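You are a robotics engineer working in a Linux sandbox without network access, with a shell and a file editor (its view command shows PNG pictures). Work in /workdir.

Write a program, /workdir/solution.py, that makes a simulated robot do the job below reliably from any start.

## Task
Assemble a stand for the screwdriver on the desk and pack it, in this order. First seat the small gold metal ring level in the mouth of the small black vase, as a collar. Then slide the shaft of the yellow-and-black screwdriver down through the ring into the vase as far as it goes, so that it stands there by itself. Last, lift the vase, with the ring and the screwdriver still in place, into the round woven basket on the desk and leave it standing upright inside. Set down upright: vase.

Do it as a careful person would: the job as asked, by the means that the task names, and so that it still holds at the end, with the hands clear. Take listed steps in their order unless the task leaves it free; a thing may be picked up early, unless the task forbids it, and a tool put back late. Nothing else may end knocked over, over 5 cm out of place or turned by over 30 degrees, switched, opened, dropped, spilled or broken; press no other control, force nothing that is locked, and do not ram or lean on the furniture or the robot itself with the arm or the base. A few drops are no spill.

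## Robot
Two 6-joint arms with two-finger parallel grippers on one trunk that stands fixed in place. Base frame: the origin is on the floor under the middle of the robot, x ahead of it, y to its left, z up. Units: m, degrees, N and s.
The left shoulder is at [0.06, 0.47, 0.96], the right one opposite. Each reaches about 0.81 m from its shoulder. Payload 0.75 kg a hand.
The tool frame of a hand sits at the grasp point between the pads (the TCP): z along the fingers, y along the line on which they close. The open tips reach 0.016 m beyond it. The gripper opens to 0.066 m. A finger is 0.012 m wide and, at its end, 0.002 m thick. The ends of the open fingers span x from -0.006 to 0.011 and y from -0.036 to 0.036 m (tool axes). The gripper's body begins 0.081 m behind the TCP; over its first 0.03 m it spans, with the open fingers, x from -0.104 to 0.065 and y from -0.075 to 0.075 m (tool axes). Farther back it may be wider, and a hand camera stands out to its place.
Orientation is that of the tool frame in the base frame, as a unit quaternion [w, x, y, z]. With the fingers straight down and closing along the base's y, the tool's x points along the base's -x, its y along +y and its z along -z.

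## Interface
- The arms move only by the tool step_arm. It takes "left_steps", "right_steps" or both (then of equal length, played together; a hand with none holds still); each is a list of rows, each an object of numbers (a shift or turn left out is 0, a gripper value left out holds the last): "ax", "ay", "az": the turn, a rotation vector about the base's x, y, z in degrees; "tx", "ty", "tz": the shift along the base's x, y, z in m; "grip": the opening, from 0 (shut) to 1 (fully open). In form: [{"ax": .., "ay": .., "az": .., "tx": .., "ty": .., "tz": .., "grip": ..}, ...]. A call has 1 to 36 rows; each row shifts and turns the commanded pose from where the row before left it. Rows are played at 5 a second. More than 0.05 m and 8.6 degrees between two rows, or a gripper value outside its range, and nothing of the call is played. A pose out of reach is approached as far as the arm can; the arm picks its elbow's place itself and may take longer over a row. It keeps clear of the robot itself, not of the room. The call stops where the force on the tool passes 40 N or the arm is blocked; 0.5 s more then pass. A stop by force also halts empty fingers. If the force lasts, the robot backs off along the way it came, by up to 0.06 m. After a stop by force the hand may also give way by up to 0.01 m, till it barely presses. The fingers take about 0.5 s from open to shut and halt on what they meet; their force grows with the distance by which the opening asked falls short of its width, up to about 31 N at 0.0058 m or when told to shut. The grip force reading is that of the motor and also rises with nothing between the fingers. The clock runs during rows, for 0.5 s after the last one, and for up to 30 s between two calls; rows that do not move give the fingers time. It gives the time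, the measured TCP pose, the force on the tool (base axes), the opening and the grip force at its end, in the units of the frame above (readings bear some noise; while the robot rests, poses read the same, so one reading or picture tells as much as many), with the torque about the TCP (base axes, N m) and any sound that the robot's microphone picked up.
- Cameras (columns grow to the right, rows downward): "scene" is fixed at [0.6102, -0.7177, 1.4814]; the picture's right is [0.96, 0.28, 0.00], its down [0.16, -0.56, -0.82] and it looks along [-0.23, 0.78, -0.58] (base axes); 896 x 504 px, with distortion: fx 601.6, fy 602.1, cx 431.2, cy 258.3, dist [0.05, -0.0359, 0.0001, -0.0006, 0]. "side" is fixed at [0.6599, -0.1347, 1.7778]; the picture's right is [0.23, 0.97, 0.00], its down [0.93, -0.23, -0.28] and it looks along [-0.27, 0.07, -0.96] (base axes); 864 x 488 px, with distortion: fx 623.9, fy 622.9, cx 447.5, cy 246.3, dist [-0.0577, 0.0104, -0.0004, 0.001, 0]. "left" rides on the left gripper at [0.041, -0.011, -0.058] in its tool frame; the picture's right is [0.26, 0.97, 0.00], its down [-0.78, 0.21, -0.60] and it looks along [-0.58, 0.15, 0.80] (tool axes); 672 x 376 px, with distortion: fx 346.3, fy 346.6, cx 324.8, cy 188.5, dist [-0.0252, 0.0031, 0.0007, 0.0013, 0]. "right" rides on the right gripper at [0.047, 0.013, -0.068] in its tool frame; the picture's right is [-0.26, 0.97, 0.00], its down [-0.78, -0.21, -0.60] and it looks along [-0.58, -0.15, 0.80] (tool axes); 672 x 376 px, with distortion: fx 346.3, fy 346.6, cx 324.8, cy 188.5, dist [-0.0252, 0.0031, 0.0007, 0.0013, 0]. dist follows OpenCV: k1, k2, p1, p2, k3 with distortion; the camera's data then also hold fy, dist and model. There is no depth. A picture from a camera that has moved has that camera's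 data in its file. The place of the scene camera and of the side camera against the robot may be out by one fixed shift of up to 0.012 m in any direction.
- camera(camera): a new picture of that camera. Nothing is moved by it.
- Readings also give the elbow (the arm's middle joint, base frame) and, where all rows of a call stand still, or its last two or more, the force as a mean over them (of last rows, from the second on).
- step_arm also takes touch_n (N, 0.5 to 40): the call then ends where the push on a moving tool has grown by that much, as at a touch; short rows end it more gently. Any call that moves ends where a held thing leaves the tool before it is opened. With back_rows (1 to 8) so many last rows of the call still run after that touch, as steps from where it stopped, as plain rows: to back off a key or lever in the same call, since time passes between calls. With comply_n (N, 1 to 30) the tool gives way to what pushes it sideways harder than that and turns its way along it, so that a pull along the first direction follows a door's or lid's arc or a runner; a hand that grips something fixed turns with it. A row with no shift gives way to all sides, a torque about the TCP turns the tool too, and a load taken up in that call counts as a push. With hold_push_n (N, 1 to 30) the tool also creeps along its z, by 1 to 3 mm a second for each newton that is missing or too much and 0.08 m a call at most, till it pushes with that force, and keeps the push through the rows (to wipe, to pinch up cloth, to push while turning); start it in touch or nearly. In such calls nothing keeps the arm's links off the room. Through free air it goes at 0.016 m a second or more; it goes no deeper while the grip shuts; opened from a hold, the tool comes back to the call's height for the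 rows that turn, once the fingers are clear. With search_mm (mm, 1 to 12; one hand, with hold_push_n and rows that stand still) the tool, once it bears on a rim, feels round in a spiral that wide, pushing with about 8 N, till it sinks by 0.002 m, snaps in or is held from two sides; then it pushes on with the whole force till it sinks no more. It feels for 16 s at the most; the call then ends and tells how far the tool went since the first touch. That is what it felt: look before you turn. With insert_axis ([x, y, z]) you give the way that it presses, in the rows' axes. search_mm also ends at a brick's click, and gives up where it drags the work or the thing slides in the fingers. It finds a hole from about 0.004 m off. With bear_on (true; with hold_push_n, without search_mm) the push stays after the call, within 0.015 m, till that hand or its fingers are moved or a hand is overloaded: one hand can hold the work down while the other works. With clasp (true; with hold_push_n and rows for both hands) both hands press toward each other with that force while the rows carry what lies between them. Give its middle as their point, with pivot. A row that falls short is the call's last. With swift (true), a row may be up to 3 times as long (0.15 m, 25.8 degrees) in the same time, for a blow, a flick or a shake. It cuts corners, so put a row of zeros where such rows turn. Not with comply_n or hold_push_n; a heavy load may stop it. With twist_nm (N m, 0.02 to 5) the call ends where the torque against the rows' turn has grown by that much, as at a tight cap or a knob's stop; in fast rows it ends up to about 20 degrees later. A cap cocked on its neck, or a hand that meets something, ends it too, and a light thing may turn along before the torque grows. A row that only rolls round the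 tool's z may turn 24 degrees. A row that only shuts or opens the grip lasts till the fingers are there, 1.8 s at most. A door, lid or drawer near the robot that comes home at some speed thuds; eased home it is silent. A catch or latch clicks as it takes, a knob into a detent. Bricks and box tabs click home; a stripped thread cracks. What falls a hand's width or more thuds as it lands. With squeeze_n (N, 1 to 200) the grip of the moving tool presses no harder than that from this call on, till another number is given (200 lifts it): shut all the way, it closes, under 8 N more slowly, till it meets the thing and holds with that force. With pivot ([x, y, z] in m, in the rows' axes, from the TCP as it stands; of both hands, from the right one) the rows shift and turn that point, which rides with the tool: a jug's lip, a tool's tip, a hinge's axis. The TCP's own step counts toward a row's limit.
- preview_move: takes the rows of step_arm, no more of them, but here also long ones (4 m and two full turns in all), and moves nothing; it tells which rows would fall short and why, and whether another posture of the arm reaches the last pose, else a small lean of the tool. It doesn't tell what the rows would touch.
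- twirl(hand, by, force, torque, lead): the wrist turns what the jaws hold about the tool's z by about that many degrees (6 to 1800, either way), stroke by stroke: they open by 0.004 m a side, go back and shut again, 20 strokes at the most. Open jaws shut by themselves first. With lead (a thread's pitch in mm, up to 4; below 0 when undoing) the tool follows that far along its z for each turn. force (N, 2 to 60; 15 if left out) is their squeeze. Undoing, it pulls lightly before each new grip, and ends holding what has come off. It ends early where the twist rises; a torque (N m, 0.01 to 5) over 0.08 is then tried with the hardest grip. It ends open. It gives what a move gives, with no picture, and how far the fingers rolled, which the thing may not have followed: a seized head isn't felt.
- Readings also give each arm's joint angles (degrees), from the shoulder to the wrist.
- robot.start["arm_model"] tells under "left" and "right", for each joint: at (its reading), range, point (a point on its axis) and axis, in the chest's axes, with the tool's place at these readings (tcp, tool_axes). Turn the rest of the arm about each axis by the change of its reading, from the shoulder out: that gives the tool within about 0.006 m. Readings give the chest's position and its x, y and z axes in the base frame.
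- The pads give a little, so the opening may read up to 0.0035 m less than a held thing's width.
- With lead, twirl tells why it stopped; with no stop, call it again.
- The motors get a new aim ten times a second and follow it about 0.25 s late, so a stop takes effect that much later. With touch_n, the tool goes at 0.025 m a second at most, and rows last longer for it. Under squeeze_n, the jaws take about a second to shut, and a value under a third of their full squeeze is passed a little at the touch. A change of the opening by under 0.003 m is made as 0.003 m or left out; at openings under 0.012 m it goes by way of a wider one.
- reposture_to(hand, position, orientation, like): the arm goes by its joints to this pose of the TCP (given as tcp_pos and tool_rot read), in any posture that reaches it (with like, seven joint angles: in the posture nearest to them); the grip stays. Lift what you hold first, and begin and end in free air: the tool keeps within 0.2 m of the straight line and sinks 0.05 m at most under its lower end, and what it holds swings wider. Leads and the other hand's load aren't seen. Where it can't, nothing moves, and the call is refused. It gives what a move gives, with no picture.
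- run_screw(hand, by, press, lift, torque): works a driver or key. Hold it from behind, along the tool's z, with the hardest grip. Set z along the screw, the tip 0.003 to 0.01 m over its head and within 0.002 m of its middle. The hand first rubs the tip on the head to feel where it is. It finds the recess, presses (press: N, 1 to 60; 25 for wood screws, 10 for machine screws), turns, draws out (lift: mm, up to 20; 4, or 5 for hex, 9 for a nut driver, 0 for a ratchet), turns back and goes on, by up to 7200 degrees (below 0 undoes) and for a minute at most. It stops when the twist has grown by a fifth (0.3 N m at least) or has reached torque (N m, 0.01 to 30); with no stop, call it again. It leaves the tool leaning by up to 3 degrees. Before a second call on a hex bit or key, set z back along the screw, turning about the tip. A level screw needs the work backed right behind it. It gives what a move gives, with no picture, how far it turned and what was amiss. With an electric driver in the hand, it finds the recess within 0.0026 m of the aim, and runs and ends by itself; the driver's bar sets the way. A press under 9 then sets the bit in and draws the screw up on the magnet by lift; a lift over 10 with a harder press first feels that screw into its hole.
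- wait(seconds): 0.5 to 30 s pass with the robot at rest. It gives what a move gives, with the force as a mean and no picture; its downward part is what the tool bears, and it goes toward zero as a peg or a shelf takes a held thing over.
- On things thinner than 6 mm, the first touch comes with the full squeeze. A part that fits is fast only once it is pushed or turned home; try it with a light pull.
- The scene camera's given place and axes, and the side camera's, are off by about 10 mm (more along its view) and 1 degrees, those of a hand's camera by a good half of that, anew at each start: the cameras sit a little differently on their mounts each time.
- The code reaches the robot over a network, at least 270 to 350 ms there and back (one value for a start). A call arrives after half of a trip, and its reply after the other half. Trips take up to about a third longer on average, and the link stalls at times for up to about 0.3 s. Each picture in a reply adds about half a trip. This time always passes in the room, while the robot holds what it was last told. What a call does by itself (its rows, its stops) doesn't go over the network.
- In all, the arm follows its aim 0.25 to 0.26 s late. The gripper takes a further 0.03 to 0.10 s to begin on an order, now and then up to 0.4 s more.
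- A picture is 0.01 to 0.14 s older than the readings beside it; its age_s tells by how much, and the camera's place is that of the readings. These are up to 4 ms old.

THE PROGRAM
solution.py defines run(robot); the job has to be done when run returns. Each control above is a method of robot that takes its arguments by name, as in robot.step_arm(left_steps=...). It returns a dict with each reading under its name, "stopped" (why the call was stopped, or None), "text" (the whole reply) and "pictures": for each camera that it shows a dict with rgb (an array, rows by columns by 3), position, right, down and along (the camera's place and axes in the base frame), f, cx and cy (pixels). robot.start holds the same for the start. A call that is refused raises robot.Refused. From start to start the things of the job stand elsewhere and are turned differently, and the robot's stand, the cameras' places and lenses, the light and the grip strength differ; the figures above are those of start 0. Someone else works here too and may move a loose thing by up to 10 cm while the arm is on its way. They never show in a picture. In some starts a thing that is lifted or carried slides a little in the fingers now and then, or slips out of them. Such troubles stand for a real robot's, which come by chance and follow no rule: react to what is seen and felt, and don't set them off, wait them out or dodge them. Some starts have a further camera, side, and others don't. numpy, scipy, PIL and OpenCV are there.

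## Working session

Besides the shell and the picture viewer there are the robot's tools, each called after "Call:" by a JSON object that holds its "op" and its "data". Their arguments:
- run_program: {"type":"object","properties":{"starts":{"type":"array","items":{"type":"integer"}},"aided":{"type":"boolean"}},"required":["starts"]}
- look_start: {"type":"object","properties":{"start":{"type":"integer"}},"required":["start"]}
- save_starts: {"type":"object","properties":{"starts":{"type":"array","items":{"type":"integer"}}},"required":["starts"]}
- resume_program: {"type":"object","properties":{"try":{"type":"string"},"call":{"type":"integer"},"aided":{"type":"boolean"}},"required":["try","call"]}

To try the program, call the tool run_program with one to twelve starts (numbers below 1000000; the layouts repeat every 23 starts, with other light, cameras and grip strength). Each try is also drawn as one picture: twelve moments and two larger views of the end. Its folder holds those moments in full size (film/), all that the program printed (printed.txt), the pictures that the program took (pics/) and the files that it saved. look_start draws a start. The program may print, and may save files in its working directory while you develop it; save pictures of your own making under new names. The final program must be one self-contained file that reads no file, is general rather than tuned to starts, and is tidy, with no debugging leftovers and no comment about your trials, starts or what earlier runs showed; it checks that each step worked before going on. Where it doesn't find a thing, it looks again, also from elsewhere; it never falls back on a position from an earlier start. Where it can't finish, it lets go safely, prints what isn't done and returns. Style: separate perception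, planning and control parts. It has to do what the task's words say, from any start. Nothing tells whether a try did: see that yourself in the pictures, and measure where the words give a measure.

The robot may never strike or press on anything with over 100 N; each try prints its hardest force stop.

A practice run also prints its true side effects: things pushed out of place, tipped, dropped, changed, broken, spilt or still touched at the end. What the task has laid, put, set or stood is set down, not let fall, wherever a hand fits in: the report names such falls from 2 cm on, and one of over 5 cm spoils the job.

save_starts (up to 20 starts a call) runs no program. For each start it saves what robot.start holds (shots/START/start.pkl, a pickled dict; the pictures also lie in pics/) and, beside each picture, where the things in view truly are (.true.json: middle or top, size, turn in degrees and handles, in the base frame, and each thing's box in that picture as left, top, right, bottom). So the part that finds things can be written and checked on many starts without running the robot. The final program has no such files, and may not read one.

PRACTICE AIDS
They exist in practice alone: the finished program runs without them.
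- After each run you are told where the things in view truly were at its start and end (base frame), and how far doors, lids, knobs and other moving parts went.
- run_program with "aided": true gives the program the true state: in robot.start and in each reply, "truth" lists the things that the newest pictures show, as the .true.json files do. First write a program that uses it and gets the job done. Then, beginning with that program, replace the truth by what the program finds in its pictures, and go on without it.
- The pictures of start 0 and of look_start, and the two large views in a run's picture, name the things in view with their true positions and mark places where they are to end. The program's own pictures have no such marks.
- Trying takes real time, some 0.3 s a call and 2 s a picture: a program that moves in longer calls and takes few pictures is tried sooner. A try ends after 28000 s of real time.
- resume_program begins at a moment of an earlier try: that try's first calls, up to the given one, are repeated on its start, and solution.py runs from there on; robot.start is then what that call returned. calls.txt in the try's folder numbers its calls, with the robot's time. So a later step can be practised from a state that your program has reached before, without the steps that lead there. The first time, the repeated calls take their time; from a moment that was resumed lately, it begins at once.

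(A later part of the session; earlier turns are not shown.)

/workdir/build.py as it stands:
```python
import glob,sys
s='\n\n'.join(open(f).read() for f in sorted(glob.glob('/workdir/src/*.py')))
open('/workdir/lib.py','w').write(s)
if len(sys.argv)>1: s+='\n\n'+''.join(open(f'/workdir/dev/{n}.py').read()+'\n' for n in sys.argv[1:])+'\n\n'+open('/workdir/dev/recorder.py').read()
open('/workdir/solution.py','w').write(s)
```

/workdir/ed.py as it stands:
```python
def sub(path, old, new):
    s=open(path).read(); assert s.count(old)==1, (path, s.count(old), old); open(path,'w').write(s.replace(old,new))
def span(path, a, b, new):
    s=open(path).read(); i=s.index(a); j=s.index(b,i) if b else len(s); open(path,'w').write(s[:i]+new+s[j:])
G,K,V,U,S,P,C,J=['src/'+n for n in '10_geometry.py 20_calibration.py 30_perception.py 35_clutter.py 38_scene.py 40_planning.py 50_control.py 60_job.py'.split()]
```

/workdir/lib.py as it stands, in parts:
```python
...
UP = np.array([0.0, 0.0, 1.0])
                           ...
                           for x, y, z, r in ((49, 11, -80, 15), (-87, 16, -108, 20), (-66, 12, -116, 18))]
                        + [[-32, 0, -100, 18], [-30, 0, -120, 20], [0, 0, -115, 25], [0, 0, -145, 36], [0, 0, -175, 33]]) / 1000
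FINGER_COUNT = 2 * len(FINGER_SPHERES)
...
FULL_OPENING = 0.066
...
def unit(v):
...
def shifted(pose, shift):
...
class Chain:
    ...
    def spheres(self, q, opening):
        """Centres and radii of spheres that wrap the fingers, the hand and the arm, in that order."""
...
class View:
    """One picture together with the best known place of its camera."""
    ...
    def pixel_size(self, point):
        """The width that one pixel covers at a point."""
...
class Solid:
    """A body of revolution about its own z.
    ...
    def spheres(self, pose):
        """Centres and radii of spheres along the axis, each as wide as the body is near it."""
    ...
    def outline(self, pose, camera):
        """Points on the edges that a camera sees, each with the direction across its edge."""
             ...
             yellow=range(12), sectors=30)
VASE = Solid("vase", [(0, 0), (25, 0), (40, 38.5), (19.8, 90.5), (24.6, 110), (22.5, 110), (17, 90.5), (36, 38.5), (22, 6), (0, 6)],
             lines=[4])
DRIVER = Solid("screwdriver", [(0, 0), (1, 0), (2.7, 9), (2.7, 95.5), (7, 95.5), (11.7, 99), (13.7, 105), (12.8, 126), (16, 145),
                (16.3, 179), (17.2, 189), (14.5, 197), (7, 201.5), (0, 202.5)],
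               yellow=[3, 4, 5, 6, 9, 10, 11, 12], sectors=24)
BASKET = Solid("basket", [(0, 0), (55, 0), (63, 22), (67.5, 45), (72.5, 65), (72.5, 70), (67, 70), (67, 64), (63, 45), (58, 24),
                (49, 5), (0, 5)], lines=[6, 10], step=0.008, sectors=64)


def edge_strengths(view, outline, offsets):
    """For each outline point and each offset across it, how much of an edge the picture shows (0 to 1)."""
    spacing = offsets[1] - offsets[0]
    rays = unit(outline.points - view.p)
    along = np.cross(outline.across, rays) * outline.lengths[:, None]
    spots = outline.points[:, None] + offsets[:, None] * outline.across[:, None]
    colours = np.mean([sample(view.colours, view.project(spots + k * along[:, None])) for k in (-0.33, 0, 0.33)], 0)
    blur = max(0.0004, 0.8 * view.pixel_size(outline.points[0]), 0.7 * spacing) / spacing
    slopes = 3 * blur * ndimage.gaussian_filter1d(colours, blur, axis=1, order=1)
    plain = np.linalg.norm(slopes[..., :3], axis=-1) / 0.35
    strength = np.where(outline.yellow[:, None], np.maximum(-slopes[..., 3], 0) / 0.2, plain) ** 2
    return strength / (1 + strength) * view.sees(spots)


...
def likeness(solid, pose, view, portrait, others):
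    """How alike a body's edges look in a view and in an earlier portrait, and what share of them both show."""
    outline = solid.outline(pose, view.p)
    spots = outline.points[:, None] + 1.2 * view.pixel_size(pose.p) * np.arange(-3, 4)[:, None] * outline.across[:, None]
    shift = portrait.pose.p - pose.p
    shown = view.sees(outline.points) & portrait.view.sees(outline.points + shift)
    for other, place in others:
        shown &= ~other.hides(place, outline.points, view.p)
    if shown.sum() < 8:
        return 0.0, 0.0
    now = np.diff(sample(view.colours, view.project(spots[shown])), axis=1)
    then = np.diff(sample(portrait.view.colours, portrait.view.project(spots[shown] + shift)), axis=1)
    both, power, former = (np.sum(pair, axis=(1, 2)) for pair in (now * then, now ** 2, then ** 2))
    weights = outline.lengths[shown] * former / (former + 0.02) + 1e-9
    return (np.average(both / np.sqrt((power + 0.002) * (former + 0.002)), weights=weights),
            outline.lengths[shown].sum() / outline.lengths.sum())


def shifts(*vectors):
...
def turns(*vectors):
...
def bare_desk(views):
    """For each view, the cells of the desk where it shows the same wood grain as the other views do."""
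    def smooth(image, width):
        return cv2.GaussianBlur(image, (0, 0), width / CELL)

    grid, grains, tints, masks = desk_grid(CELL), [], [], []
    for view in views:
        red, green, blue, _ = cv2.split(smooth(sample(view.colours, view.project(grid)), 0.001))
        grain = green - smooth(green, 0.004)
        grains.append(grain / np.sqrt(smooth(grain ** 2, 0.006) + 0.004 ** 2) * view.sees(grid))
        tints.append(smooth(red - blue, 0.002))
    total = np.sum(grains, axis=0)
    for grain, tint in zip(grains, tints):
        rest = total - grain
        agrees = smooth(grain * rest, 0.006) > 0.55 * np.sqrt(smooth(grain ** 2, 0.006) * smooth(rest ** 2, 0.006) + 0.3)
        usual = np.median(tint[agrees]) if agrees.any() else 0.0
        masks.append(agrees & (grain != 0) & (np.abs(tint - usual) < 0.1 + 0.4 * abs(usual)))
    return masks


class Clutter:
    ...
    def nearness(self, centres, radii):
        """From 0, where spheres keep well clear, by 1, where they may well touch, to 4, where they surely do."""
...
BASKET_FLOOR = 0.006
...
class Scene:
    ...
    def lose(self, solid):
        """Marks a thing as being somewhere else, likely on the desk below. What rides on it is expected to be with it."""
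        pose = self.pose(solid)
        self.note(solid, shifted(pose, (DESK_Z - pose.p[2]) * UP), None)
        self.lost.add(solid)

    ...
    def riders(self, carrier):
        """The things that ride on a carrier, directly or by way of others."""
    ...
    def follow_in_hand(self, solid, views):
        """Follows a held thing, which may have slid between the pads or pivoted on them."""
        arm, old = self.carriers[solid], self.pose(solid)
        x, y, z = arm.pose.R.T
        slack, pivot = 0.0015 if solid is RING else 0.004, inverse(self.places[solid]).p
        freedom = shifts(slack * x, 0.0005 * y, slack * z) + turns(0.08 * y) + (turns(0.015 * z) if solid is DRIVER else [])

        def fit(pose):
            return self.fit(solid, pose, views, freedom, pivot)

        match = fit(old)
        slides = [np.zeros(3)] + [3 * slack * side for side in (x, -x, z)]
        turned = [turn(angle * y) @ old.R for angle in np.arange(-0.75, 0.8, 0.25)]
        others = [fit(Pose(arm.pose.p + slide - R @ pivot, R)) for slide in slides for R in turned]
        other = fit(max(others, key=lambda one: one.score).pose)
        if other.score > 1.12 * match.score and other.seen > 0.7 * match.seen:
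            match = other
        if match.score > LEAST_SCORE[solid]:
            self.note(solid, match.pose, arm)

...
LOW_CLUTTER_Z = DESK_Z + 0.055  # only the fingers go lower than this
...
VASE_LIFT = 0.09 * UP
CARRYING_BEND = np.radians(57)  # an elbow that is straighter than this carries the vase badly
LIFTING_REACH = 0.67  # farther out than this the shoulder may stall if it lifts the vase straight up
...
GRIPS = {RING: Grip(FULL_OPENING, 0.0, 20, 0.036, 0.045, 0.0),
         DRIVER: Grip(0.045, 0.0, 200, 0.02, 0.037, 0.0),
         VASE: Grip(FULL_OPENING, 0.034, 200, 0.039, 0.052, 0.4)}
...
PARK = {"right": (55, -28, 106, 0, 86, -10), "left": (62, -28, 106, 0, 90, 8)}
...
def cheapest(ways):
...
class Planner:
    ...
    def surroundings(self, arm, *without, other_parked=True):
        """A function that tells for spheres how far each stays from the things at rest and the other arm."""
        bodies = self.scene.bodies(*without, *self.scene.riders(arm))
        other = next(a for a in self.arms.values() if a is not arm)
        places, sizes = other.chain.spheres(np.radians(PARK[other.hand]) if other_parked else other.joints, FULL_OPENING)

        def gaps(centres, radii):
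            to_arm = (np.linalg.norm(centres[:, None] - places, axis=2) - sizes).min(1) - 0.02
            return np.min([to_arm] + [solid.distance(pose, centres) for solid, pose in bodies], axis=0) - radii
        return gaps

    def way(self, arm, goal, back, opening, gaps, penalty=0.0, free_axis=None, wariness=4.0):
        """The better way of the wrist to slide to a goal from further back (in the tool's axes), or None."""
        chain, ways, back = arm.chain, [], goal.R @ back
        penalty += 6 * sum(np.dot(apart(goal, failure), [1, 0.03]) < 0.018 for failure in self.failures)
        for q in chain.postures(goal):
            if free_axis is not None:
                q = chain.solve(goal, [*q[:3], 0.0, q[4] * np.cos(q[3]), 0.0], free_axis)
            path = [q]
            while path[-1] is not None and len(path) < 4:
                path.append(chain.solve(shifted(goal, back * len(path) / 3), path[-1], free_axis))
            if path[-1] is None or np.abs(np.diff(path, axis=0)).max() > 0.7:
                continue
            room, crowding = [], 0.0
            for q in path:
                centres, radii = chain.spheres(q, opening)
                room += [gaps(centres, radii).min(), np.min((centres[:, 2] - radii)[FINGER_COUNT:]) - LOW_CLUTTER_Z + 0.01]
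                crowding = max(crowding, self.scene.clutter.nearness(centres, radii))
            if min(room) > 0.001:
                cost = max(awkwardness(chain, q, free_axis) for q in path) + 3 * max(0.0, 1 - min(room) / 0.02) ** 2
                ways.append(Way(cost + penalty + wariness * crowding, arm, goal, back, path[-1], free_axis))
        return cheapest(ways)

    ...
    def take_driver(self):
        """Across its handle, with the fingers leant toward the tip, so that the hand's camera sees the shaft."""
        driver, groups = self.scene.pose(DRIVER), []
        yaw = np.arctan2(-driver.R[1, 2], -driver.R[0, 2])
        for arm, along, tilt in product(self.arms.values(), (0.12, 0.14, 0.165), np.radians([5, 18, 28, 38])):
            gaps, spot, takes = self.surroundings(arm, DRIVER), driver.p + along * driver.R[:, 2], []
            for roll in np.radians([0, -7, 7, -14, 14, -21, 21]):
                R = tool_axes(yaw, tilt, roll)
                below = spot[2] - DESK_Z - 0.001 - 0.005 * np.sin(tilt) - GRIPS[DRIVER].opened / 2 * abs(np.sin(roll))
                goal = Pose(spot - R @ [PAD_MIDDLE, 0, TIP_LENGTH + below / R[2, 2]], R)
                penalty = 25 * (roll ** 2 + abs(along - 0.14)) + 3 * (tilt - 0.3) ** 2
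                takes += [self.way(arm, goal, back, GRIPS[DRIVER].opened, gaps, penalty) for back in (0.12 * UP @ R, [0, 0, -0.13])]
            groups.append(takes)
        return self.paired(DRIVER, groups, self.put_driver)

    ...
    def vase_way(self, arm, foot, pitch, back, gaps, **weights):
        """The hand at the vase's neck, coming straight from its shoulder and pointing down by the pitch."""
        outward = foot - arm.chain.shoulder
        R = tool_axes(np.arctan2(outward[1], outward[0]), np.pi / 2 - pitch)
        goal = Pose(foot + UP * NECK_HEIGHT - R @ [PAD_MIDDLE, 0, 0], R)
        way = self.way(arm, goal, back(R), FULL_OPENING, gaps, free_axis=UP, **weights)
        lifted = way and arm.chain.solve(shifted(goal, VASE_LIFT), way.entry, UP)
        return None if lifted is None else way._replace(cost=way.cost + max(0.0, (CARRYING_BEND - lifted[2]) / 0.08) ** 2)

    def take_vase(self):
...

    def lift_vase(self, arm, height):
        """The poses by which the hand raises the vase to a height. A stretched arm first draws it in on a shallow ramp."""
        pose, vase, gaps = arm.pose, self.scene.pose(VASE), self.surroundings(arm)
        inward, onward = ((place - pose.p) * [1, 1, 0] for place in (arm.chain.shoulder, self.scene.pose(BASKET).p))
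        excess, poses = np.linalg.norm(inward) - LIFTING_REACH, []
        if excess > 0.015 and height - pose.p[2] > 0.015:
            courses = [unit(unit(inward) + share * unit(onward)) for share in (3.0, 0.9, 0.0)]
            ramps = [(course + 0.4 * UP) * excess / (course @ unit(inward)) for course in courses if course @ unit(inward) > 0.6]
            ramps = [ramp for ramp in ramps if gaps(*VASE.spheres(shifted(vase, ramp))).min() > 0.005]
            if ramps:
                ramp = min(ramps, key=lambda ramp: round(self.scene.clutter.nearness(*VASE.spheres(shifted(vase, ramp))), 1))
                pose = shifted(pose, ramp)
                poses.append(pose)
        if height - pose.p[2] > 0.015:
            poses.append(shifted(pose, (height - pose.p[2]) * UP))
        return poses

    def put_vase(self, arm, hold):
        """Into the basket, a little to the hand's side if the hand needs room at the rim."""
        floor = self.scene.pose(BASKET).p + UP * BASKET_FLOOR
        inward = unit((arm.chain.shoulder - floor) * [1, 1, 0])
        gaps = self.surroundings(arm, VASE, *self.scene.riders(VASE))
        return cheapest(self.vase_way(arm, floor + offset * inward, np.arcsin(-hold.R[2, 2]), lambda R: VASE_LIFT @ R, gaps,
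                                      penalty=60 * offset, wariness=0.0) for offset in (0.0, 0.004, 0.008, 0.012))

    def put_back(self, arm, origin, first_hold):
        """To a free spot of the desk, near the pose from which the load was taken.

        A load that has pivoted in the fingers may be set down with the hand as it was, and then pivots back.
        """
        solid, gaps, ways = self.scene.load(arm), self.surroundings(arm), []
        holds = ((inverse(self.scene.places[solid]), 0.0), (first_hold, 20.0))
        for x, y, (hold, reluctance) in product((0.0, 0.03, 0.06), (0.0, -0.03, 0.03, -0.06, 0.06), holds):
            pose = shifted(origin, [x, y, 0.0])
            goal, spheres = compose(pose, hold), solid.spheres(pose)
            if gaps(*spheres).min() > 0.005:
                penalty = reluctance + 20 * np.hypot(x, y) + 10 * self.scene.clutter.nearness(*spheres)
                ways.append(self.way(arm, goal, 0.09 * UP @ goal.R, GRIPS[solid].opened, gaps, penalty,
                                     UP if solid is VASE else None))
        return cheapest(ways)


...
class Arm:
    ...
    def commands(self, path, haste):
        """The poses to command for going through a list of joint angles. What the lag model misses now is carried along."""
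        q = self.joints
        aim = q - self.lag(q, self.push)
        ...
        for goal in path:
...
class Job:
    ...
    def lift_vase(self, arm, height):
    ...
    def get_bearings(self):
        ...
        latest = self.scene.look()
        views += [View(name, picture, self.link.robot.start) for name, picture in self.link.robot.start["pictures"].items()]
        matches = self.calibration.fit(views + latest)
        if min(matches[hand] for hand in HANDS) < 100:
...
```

```bash
cd /workdir && cat > e.py <<'E'
from ed import *
sub(G,'''                        + [[-32, 0, -100, 18], [-30, 0, -120, 20], [0, 0, -115, 25], [0, 0, -145, 36], [0, 0, -175, 33]]) / 1000''',
'''                        + [[-32, 0, -100, 18], [-30, 0, -120, 20]]
                        + [[0, 0, -115, 25], [0, 0, -145, 36], [0, 0, -175, 33]]) / 1000''')
span(V,'VASE = Solid("vase"','def edge_strengths','''VASE = Solid("vase", [(0, 0), (25, 0), (40, 38.5), (19.8, 90.5), (24.6, 110), (22.5, 110), (17, 90.5), (36, 38.5),
                      (22, 6), (0, 6)], lines=[4])
DRIVER = Solid("screwdriver", [(0, 0), (1, 0), (2.7, 9), (2.7, 95.5), (7, 95.5), (11.7, 99), (13.7, 105), (12.8, 126),
                               (16, 145), (16.3, 179), (17.2, 189), (14.5, 197), (7, 201.5), (0, 202.5)],
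               yellow=[3, 4, 5, 6, 9, 10, 11, 12], sectors=24)
BASKET = Solid("basket", [(0, 0), (55, 0), (63, 22), (67.5, 45), (72.5, 65), (72.5, 70), (67, 70), (67, 64), (63, 45),
                          (58, 24), (49, 5), (0, 5)], lines=[6, 10], step=0.008, sectors=64)


''')
sub(V,'''    spots = outline.points[:, None] + 1.2 * view.pixel_size(pose.p) * np.arange(-3, 4)[:, None] * outline.across[:, None]
''','''    offsets = 1.2 * view.pixel_size(pose.p) * np.arange(-3, 4)
    spots = outline.points[:, None] + offsets[:, None] * outline.across[:, None]
''')
sub(U,'''        agrees = smooth(grain * rest, 0.006) > 0.55 * np.sqrt(smooth(grain ** 2, 0.006) * smooth(rest ** 2, 0.006) + 0.3)
''','''        power = np.sqrt(smooth(grain ** 2, 0.006) * smooth(rest ** 2, 0.006) + 0.3)
        agrees = smooth(grain * rest, 0.006) > 0.55 * power
''')
sub(S,'''"""Marks a thing as being somewhere else, likely on the desk below. What rides on it is expected to be with it."""''',
'''"""Marks a thing as being somewhere else, likely on the desk below, together with what rides on it."""''')
sub(S,'''        freedom = shifts(slack * x, 0.0005 * y, slack * z) + turns(0.08 * y) + (turns(0.015 * z) if solid is DRIVER else [])
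''','''        freedom = shifts(slack * x, 0.0005 * y, slack * z) + turns(0.08 * y)
        if solid is DRIVER:
            freedom += turns(0.015 * z)
''')
sub(P,'''        places, sizes = other.chain.spheres(np.radians(PARK[other.hand]) if other_parked else other.joints, FULL_OPENING)
''','''        joints = np.radians(PARK[other.hand]) if other_parked else other.joints
        places, sizes = other.chain.spheres(joints, FULL_OPENING)
''')
sub(P,'''                room += [gaps(centres, radii).min(), np.min((centres[:, 2] - radii)[FINGER_COUNT:]) - LOW_CLUTTER_Z + 0.01]
''','''                lowest = np.min((centres[:, 2] - radii)[FINGER_COUNT:])
                room += [gaps(centres, radii).min(), lowest - LOW_CLUTTER_Z + 0.01]
''')
sub(P,'''                takes += [self.way(arm, goal, back, GRIPS[DRIVER].opened, gaps, penalty) for back in (0.12 * UP @ R, [0, 0, -0.13])]
''','''                takes += [self.way(arm, goal, back, opening, gaps, penalty) for back in (0.12 * UP @ R, [0, 0, -0.13])]
''')
sub(P,'''        driver, groups = self.scene.pose(DRIVER), []
''','''        driver, opening, groups = self.scene.pose(DRIVER), GRIPS[DRIVER].opened, []
''')
sub(P,'- GRIPS[DRIVER].opened / 2 * abs','- opening / 2 * abs')
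sub(P,'''        return None if lifted is None else way._replace(cost=way.cost + max(0.0, (CARRYING_BEND - lifted[2]) / 0.08) ** 2)
''','''        if lifted is None:
            return None
        return way._replace(cost=way.cost + max(0.0, (CARRYING_BEND - lifted[2]) / 0.08) ** 2)
''')
span(P,'    def lift_vase','    def put_back','''    def lift_vase(self, arm, height):
        """The poses by which the hand raises the vase to a height. A stretched arm starts with a ramp inward."""
        pose, vase, gaps = arm.pose, self.scene.pose(VASE), self.surroundings(arm)
        inward, onward = ((place - pose.p) * [1, 1, 0] for place in (arm.chain.shoulder, self.scene.pose(BASKET).p))
        excess, inward, poses = np.linalg.norm(inward) - LIFTING_REACH, unit(inward), []

        def crowding(ramp):
            return round(self.scene.clutter.nearness(*VASE.spheres(shifted(vase, ramp))), 1)

        if excess > 0.015 and height - pose.p[2] > 0.015:
            courses = [unit(inward + share * unit(onward)) for share in (3.0, 0.9, 0.0)]
            ramps = [(course + 0.4 * UP) * excess / (course @ inward) for course in courses if course @ inward > 0.6]
            ramps = [ramp for ramp in ramps if gaps(*VASE.spheres(shifted(vase, ramp))).min() > 0.005]
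            if ramps:
                pose = shifted(pose, min(ramps, key=crowding))
                poses.append(pose)
        if height - pose.p[2] > 0.015:
            poses.append(shifted(pose, (height - pose.p[2]) * UP))
        return poses

    def put_vase(self, arm, hold):
        """Into the basket, a little to the hand's side if the hand needs room at the rim."""
        floor = self.scene.pose(BASKET).p + UP * BASKET_FLOOR
        inward, pitch = unit((arm.chain.shoulder - floor) * [1, 1, 0]), np.arcsin(-hold.R[2, 2])
        gaps = self.surroundings(arm, VASE, *self.scene.riders(VASE))
        return cheapest(self.vase_way(arm, floor + offset * inward, pitch, lambda R: VASE_LIFT @ R, gaps,
                                      penalty=60 * offset, wariness=0.0) for offset in (0.0, 0.004, 0.008, 0.012))

''')
sub(C,'''"""The poses to command for going through a list of joint angles. What the lag model misses now is carried along."""''',
'''"""The poses to command for a list of joint angles. What the lag model misses now is carried along."""''')
sub(J,'''        views += [View(name, picture, self.link.robot.start) for name, picture in self.link.robot.start["pictures"].items()]
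''','''        start = self.link.robot.start
        views += [View(name, picture, start) for name, picture in start["pictures"].items()]
''')
E
python3 e.py && python3 build.py && awk 'length>120{print FILENAME":"FNR": "$0}' src/*.py; python3 lint.py; python3 build.py log
```

```text
once: ['run', 'numpy']
1756 lines
```

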